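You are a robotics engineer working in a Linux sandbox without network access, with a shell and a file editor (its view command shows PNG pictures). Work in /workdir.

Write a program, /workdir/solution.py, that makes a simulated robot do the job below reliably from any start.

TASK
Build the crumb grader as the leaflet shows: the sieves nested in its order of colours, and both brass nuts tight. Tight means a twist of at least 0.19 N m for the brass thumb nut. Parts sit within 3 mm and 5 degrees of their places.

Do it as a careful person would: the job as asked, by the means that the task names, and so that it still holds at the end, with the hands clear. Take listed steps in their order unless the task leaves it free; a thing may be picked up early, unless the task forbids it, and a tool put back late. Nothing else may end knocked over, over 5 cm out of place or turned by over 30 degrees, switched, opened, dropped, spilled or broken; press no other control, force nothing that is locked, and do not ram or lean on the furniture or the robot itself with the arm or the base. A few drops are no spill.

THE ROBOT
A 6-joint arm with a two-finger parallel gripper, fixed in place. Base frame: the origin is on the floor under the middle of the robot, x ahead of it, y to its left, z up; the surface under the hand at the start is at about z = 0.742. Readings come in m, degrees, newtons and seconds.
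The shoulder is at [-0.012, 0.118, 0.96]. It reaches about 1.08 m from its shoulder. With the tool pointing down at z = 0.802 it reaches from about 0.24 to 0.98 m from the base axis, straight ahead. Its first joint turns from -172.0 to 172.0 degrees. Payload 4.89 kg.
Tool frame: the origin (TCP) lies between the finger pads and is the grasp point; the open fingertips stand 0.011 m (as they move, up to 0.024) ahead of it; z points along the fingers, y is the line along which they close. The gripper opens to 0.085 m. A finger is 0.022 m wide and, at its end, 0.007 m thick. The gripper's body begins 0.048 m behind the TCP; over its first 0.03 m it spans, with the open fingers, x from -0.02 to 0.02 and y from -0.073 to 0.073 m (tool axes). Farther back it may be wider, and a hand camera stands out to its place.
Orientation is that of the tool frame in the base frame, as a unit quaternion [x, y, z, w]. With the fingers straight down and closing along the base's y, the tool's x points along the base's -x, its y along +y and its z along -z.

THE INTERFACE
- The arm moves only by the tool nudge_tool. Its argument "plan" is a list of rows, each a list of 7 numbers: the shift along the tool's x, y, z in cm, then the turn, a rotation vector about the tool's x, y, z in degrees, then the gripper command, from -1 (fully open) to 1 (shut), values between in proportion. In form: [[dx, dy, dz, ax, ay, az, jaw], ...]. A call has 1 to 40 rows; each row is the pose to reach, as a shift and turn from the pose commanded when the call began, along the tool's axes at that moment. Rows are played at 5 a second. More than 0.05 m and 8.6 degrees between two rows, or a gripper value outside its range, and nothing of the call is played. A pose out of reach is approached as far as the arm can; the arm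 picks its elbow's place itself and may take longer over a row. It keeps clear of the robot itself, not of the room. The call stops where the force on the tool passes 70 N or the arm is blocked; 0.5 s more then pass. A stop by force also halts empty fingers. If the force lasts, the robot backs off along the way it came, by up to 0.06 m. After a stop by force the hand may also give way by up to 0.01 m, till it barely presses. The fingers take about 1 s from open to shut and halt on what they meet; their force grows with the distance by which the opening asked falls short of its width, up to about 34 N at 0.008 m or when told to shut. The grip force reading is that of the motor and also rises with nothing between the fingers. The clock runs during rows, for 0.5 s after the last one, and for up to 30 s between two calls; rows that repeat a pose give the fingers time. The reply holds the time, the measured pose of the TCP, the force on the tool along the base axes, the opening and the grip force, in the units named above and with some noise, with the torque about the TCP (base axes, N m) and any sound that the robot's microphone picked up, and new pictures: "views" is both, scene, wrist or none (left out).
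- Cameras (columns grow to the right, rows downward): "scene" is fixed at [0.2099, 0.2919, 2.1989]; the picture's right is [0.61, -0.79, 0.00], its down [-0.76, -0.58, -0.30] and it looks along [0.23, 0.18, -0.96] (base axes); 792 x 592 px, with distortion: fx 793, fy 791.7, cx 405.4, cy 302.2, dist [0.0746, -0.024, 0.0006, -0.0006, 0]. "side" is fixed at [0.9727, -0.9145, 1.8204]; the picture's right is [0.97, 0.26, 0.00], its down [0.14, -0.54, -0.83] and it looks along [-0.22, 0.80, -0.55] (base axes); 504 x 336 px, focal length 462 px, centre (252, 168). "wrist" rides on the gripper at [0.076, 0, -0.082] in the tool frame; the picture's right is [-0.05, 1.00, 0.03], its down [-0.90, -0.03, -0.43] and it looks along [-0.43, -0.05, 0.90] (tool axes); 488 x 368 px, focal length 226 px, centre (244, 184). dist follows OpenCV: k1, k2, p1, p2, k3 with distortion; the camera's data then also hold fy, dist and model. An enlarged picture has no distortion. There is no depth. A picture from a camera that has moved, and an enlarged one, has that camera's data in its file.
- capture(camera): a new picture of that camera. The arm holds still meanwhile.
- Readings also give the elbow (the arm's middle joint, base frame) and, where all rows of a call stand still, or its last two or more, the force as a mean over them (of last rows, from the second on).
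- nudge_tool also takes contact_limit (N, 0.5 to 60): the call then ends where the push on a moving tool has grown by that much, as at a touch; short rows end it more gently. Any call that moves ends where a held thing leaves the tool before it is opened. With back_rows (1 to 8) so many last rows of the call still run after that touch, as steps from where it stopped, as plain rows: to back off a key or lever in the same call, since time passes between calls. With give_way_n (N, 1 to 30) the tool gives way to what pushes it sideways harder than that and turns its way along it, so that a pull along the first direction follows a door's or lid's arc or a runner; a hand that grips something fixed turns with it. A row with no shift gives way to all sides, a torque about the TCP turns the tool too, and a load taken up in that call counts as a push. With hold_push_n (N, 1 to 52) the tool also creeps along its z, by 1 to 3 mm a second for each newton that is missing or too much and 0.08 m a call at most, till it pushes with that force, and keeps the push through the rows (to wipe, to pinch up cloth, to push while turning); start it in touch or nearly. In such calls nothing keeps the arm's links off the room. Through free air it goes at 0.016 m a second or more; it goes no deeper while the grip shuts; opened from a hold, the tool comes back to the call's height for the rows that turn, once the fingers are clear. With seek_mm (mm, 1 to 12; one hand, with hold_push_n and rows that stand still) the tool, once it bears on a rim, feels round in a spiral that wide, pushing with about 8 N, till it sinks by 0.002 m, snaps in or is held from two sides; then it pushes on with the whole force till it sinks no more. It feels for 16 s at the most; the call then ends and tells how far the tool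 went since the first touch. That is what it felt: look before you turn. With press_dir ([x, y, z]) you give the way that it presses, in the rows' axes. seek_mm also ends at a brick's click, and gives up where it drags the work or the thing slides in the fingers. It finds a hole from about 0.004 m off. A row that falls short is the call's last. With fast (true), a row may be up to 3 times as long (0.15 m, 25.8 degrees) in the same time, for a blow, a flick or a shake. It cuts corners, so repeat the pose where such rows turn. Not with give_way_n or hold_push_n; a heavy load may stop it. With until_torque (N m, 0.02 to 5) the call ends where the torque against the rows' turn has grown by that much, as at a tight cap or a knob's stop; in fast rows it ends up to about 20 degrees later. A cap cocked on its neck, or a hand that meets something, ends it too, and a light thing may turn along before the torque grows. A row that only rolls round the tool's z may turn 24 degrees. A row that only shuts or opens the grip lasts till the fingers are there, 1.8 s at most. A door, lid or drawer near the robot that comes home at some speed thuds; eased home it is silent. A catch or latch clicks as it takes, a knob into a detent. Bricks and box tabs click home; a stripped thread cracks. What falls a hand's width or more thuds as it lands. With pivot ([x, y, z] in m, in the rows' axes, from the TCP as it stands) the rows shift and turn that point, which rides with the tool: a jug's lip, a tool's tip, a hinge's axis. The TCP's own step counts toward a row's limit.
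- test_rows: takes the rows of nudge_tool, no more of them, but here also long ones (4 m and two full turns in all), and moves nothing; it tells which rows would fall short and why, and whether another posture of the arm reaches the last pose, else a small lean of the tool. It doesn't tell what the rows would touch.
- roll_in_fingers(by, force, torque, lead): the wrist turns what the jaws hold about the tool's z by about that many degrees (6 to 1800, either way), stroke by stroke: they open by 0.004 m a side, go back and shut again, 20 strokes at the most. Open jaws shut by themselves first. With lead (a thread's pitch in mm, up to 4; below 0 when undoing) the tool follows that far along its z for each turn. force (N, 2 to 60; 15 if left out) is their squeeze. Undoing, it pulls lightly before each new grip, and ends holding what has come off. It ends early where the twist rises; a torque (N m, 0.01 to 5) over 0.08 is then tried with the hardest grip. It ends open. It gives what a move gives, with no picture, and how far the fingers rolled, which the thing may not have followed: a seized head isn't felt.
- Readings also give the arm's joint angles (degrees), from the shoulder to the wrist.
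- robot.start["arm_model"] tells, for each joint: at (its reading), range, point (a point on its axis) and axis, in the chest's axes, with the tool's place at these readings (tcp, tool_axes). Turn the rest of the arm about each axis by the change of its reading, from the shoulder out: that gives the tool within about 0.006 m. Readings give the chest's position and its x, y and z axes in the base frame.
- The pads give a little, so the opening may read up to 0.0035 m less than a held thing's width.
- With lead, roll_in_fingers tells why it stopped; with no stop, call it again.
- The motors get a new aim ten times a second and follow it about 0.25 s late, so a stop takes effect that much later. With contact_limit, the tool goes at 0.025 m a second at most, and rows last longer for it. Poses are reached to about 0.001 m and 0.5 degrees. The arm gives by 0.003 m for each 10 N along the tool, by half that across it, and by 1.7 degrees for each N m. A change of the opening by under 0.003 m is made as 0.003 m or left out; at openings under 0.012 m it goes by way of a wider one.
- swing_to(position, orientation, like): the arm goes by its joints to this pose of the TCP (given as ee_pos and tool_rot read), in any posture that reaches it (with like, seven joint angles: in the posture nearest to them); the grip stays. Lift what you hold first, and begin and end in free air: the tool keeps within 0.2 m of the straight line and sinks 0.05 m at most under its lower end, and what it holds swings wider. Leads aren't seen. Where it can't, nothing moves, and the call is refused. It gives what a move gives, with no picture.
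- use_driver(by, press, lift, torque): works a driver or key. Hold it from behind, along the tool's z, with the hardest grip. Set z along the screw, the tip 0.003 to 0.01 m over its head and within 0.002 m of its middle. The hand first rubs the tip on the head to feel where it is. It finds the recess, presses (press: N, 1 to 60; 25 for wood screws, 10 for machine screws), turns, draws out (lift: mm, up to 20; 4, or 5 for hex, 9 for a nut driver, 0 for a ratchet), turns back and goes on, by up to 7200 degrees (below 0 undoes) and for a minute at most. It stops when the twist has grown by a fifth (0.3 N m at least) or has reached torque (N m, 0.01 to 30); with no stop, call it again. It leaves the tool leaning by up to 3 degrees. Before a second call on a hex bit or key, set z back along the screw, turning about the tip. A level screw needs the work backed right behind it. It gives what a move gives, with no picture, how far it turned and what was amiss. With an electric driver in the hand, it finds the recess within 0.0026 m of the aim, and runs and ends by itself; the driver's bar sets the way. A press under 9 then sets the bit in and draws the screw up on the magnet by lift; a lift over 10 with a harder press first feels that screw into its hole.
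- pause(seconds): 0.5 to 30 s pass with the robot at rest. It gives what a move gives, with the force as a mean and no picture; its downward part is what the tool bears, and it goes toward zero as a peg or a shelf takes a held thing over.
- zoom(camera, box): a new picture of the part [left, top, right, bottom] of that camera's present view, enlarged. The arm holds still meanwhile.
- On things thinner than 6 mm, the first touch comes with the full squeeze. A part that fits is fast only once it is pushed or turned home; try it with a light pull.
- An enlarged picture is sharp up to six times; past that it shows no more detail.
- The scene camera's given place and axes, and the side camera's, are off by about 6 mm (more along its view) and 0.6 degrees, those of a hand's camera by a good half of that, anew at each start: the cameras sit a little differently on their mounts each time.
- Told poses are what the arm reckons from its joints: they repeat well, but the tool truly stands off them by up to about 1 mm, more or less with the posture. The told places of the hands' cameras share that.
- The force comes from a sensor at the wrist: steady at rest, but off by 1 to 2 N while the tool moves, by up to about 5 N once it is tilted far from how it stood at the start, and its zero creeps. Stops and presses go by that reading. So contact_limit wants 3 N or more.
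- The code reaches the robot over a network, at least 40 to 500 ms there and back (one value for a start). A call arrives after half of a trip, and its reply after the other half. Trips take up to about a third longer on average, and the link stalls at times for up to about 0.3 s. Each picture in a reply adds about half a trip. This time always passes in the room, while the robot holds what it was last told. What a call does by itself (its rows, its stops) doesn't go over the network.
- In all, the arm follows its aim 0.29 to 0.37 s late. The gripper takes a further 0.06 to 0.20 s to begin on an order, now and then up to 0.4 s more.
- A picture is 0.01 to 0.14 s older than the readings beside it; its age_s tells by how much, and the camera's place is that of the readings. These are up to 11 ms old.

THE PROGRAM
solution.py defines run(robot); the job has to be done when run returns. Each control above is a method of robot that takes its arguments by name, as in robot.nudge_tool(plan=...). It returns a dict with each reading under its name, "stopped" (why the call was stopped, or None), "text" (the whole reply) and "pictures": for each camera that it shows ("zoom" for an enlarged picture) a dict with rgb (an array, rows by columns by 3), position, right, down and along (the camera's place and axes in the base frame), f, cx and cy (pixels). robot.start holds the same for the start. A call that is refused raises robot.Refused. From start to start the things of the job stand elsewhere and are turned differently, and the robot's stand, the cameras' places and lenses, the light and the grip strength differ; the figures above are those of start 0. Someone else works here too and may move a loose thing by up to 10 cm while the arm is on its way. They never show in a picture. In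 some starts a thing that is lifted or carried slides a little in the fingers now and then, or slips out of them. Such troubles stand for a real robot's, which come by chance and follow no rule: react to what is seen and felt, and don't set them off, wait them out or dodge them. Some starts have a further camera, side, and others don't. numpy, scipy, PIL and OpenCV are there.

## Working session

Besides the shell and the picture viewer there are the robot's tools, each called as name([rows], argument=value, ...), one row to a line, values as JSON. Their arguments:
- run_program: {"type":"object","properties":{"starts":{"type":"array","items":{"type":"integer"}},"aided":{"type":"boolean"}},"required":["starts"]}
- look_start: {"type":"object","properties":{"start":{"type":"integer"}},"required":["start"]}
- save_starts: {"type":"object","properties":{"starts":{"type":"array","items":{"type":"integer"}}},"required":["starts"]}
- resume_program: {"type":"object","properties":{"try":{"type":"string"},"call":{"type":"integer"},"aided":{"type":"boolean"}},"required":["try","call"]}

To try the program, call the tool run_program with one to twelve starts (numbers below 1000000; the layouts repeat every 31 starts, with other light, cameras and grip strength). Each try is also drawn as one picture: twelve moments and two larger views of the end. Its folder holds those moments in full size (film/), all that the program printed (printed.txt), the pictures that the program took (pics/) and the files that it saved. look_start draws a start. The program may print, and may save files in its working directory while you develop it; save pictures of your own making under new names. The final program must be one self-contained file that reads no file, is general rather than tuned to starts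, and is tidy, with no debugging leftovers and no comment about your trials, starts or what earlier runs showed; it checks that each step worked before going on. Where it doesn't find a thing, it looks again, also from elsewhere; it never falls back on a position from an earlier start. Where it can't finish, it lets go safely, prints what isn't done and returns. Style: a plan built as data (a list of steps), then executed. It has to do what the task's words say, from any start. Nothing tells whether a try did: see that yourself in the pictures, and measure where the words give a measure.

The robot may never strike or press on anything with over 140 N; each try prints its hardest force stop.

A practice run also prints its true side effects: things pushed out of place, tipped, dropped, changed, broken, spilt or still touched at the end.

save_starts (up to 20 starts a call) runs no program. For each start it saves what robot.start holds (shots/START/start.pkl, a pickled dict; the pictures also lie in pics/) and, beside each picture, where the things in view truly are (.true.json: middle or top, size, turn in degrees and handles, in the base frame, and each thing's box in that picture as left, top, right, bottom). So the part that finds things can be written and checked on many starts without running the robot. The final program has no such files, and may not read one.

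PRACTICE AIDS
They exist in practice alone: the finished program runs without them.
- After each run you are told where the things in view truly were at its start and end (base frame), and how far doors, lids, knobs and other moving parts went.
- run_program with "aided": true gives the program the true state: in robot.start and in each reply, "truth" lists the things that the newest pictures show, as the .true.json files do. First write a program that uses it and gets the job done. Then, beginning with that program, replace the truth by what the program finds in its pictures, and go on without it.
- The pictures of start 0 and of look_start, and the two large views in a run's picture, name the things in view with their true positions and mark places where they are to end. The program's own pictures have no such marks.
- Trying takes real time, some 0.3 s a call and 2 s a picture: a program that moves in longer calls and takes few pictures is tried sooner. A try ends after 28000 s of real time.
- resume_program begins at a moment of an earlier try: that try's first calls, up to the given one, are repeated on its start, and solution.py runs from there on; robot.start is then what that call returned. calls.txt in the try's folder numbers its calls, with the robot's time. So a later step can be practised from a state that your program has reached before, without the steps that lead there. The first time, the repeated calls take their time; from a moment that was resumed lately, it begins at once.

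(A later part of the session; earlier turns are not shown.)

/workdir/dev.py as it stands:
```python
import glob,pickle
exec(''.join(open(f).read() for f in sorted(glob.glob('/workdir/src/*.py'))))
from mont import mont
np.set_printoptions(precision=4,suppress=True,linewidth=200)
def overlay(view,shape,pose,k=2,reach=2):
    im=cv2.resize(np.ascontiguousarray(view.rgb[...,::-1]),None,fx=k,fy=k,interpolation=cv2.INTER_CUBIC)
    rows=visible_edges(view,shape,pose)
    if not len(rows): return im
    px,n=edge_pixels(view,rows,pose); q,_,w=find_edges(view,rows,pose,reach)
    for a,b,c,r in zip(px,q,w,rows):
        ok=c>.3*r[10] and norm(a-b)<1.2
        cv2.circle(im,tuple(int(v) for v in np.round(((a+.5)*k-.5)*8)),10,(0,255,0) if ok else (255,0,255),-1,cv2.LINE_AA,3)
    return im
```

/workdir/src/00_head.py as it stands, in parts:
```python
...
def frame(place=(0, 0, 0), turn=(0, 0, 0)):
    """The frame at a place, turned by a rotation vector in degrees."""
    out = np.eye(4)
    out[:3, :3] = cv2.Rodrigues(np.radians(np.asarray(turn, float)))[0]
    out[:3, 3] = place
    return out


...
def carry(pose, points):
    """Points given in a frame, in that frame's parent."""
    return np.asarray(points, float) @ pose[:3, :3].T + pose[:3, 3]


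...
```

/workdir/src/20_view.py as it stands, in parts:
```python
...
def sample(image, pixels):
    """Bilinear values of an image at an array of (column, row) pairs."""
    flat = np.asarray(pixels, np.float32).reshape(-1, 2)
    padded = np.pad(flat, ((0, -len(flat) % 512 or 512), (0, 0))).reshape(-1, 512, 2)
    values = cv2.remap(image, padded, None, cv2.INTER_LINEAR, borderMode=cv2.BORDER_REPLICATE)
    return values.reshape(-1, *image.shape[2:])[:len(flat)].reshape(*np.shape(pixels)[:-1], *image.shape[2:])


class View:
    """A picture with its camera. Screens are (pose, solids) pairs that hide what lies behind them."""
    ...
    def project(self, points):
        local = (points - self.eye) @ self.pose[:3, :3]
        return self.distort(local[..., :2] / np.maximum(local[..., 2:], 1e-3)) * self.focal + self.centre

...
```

View /workdir/v/a.png

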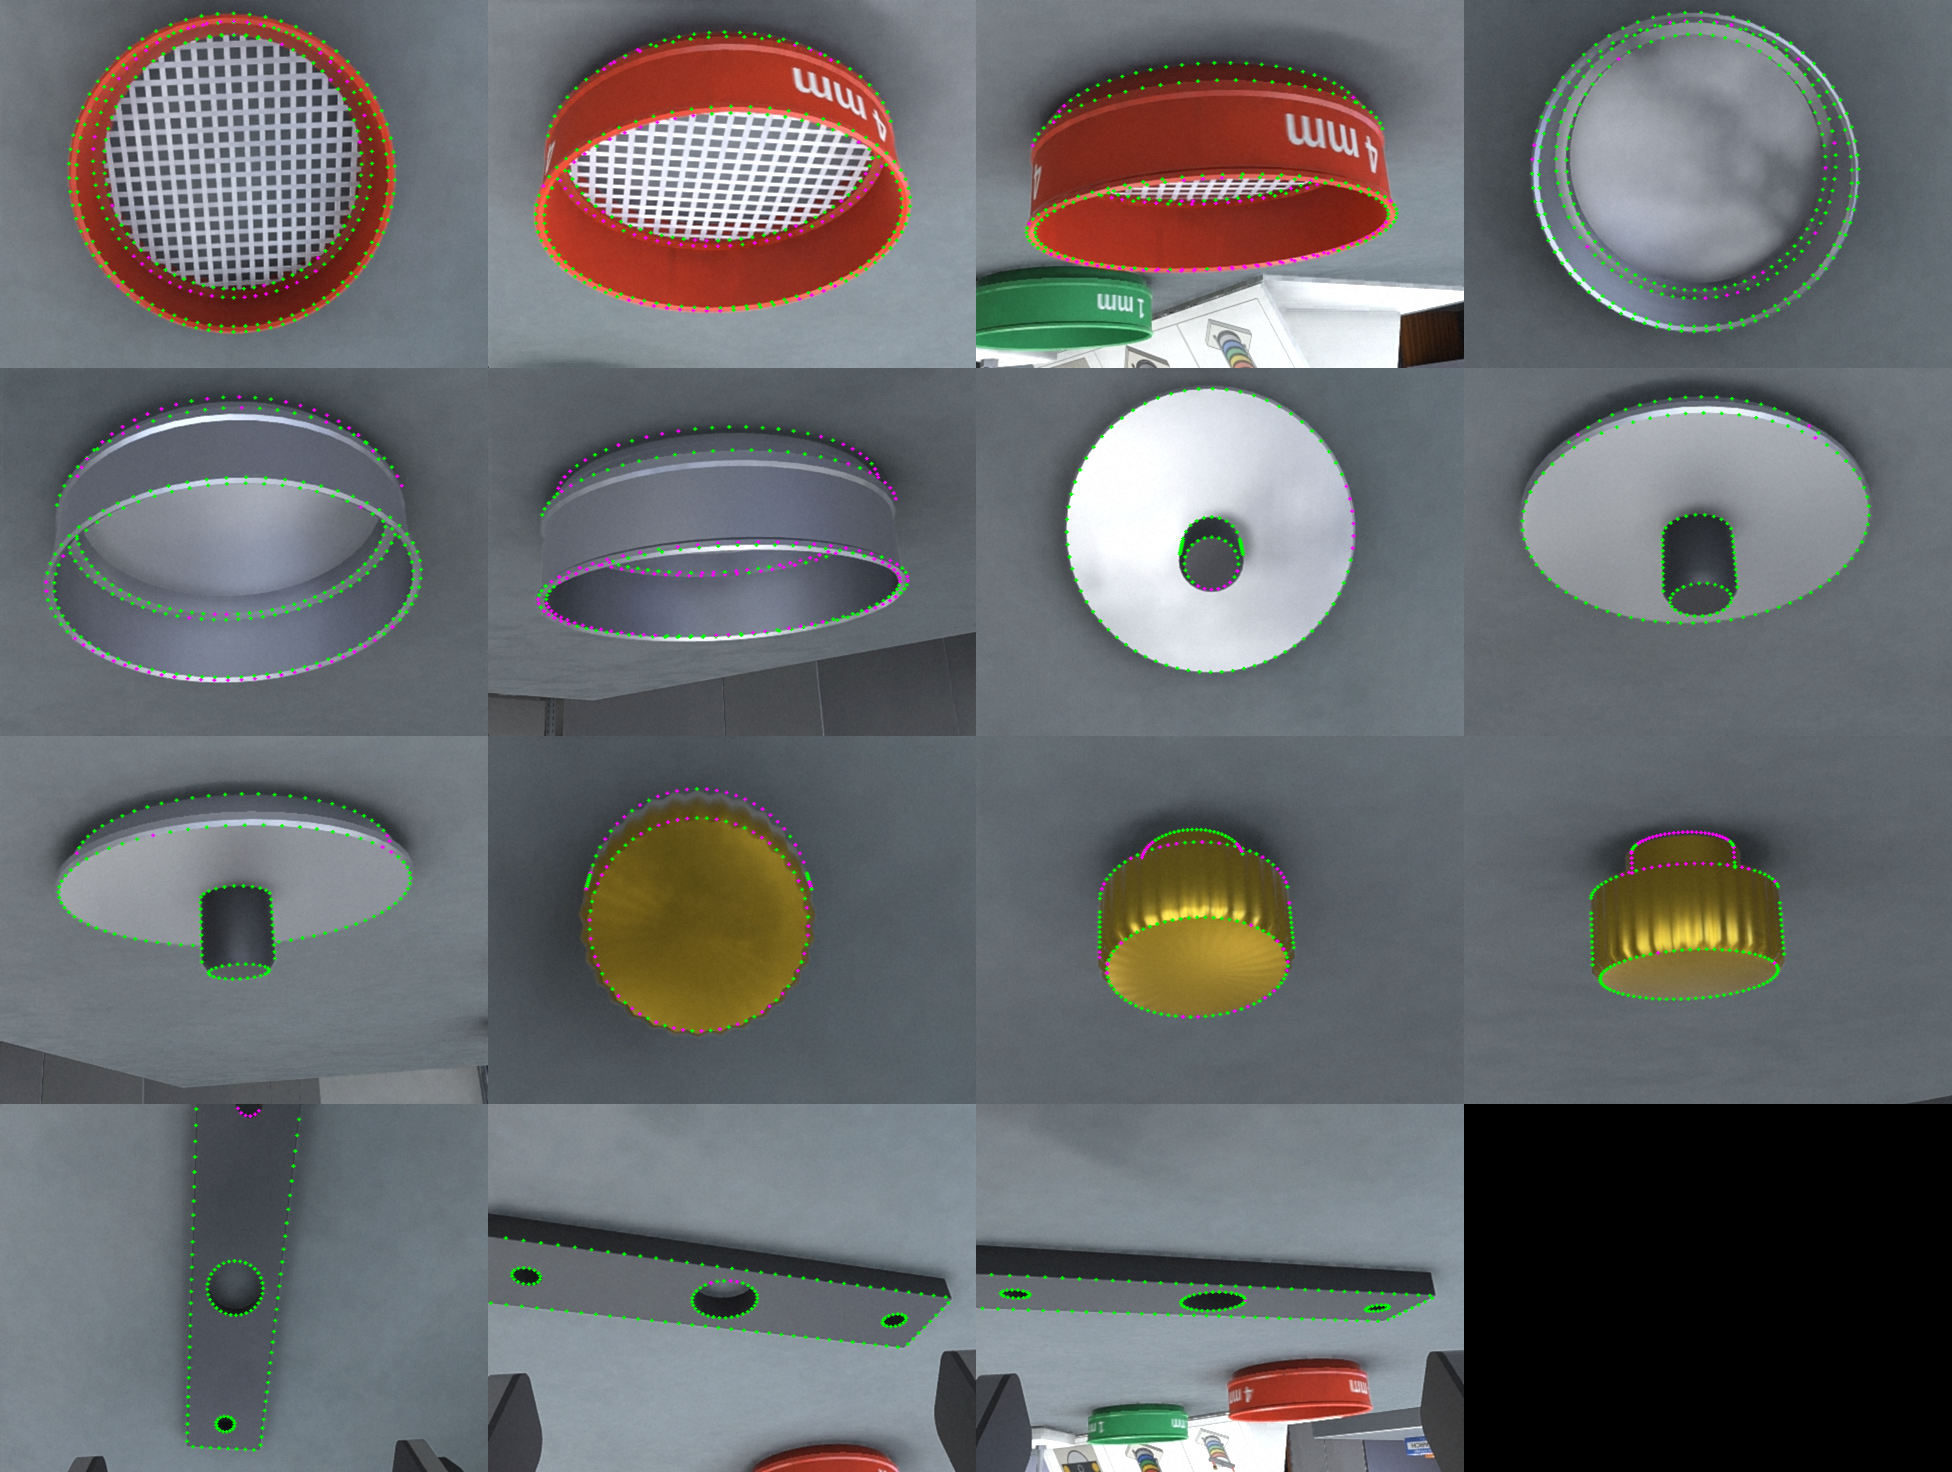

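```bash
cd /workdir; cat > t_leaf0.py <<'E'
from t_stand import *
import json
p=json.load(open('runs/003_start0/pics/001_zoom.json')); p['rgb']=cv2.imread('runs/003_start0/pics/001_zoom.png')[...,::-1].copy(); v=View(p)
g=v.rgb.mean(2)>125; n,l,st,_=cv2.connectedComponentsWithStats(cv2.morphologyEx(g.astype(np.uint8),cv2.MORPH_CLOSE,np.ones((5,5)))); k=1+np.argmax(st[1:,4])
c=cv2.findContours((l==k).astype(np.uint8),0,1)[0][0]; q=cv2.approxPolyDP(cv2.convexHull(c),12,True)[:,0].astype(float); print(q)
q=q[np.argsort(np.arctan2(*(q-q.mean(0)).T[::-1]))]
def P(x): 
    w,h,a=x[3:]; return carry(frame([x[0],x[1],.744],(0,0,x[2]))@frame(turn=(a,0,0)),[[-w/2,h,0],[w/2,h,0],[w/2,0,0],[-w/2,0,0]])
r=least_squares(lambda x:(v.project(P(x))-q).ravel(),[.66,.68,-42,.42,.297,64]); print(r.x,r.fun,r.x[4]/r.x[3],P(r.x))
u,w=np.meshgrid(np.linspace(0,1,1000),np.linspace(0,1,700)); C=P(r.x)
im=sample(v.rgb,v.project(C[0]+u[...,None]*(C[1]-C[0])+w[...,None]*(C[3]-C[0])))
cv2.imwrite('v/a.png',im[...,::-1])
E
python3 t_leaf0.py
```

```text
[[739.  37.]
 [751. 451.]
 [127. 561.]
 [  0. 364.]
 [  0. 207.]
 [ 22. 153.]]Traceback (most recent call last):
  File "/workdir/t_leaf0.py", line 9, in <module>
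    r=least_squares(lambda x:(v.project(P(x))-q).ravel(),[.66,.68,-42,.42,.297,64]); print(r.x,r.fun,r.x[4]/r.x[3],P(r.x))
    return func(*args, **kwargs)
    vector_fun = VectorFunction(
        fun_wrapped,
    ...<6 lines>...
        workers=workers
    )
    self._update_fun()
    ~~~~~~~~~~~~~~~~^^
    self.f = self.fun_wrapped(xp_copy(self.x))
             ~~~~~~~~~~~~~~~~^^^^^^^^^^^^^^^^^
    return np.atleast_1d(self.fun(x))
                         ~~~~~~~~^^^
    return self.f(x, *self.args, **self.kwargs)
           ~~~~~~^^^^^^^^^^^^^^^^^^^^^^^^^^^^^^
  File "/workdir/t_leaf0.py", line 9, in <lambda>
    r=least_squares(lambda x:(v.project(P(x))-q).ravel(),[.66,.68,-42,.42,.297,64]); print(r.x,r.fun,r.x[4]/r.x[3],P(r.x))
                              ~~~~~~~~~~~~~~~^~
ValueError: operands could not be broadcast together with shapes (4,2) (6,2) 
```

View /workdir/v/a.png

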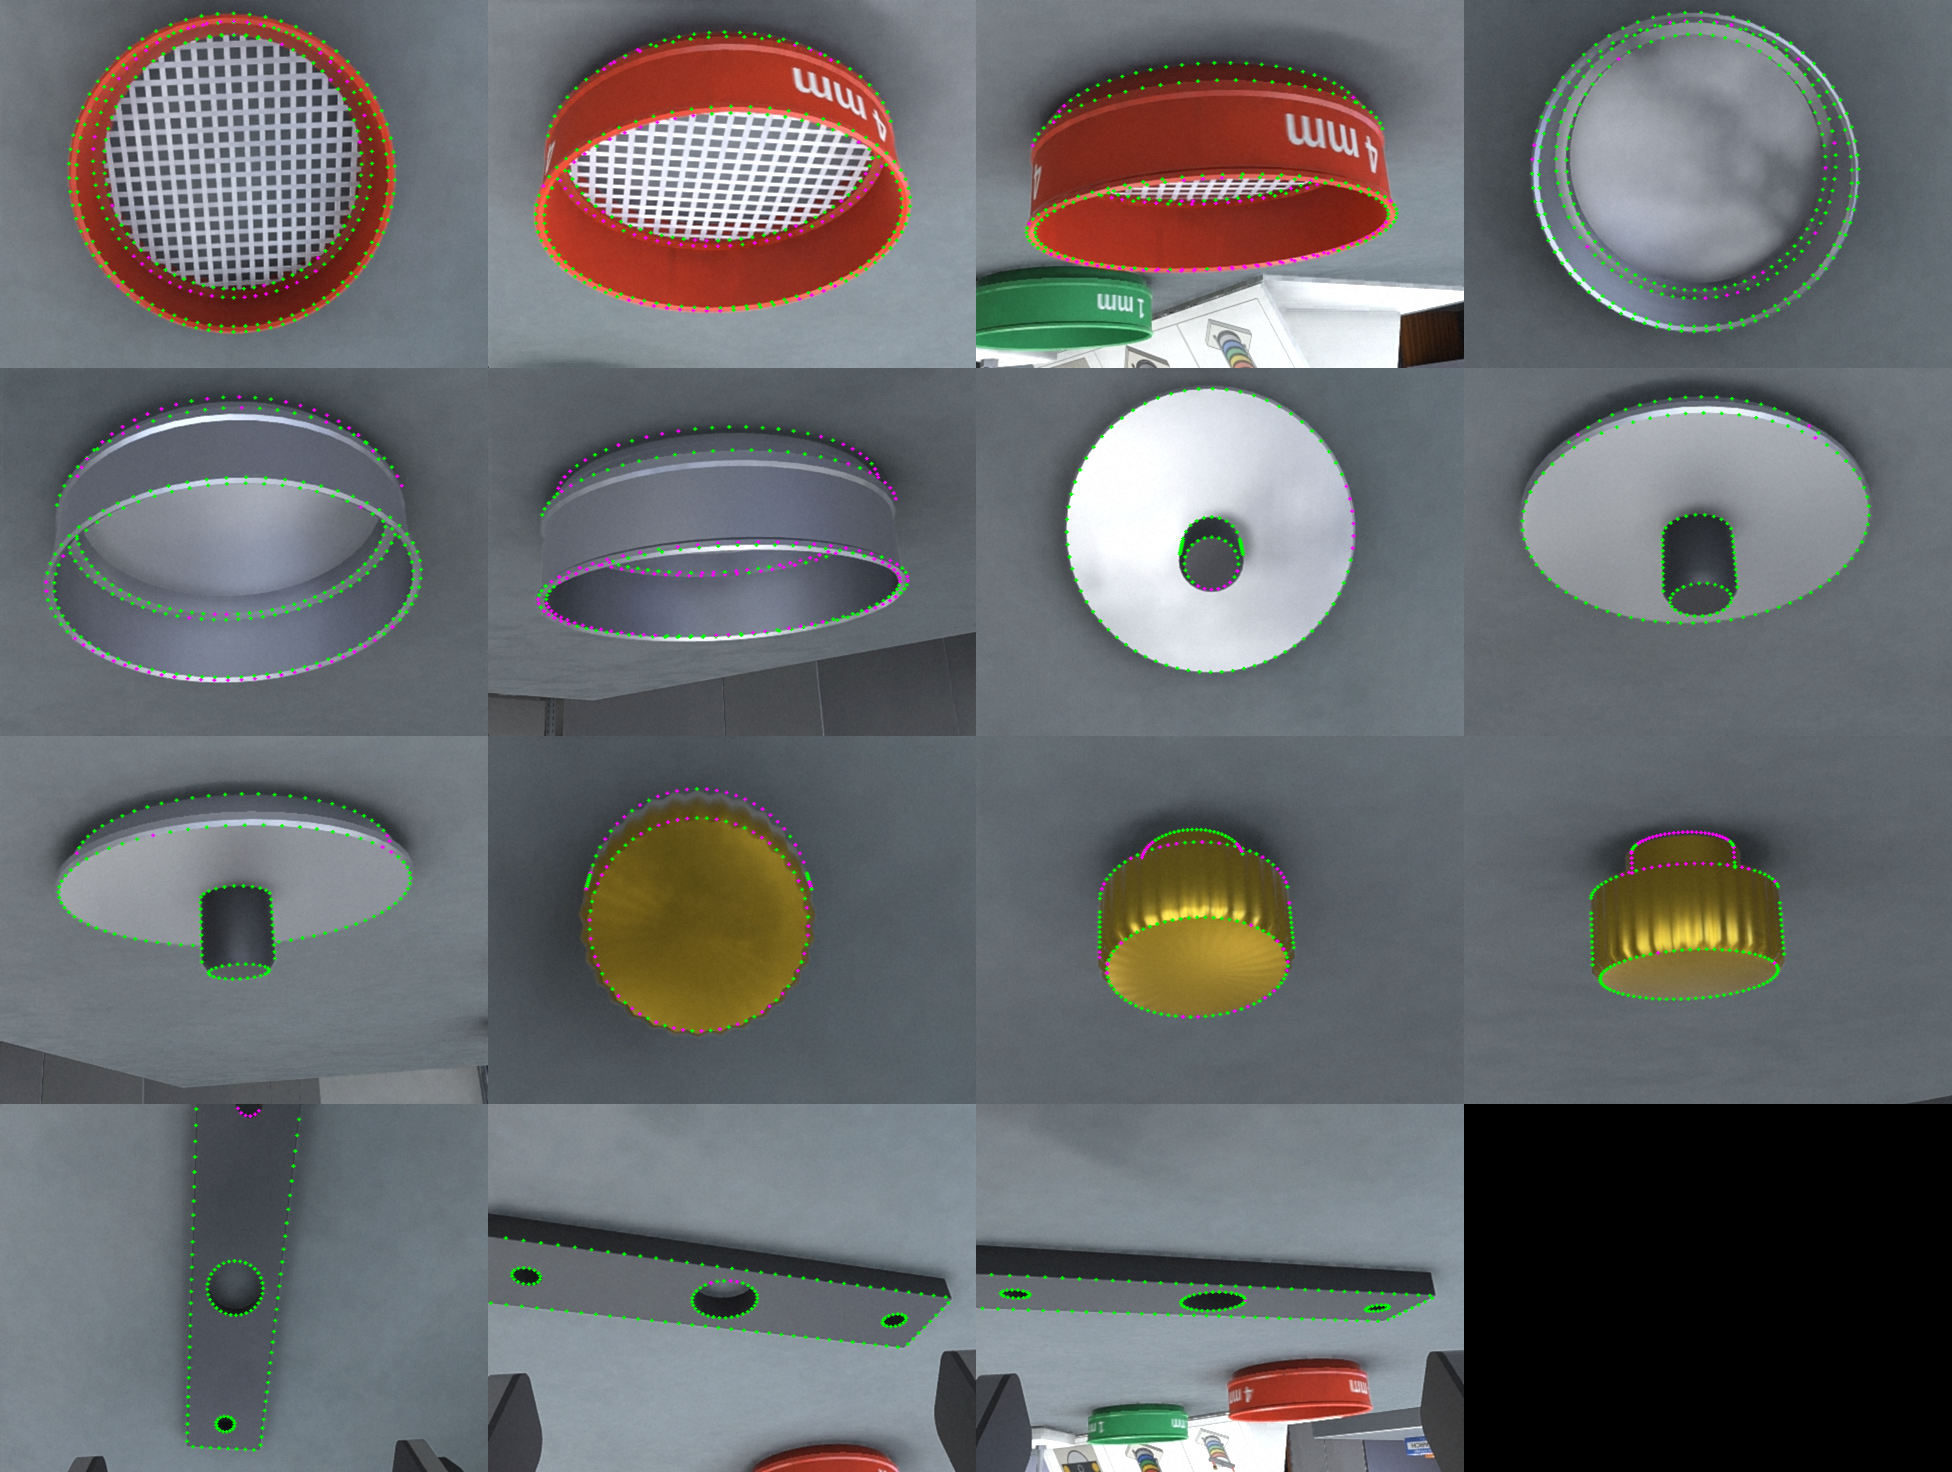

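```bash
cd /workdir
sed -i 's/; print(q)$/; q=q[q[:,0]>0]/' t_leaf0.py; rm v/a.png; python3 t_leaf0.py
```

```text
[  0.6333   0.6931 -42.2285   0.4154   0.2992  59.6535] [-2.3399  0.2678 -1.5365  0.4156  2.0647  1.3044  2.3957 -2.0645] 0.7201292336130134 [[0.5811 0.9446 1.0022]
 [0.8887 0.6654 1.0022]
 [0.7871 0.5535 0.744 ]
 [0.4795 0.8327 0.744 ]]
```

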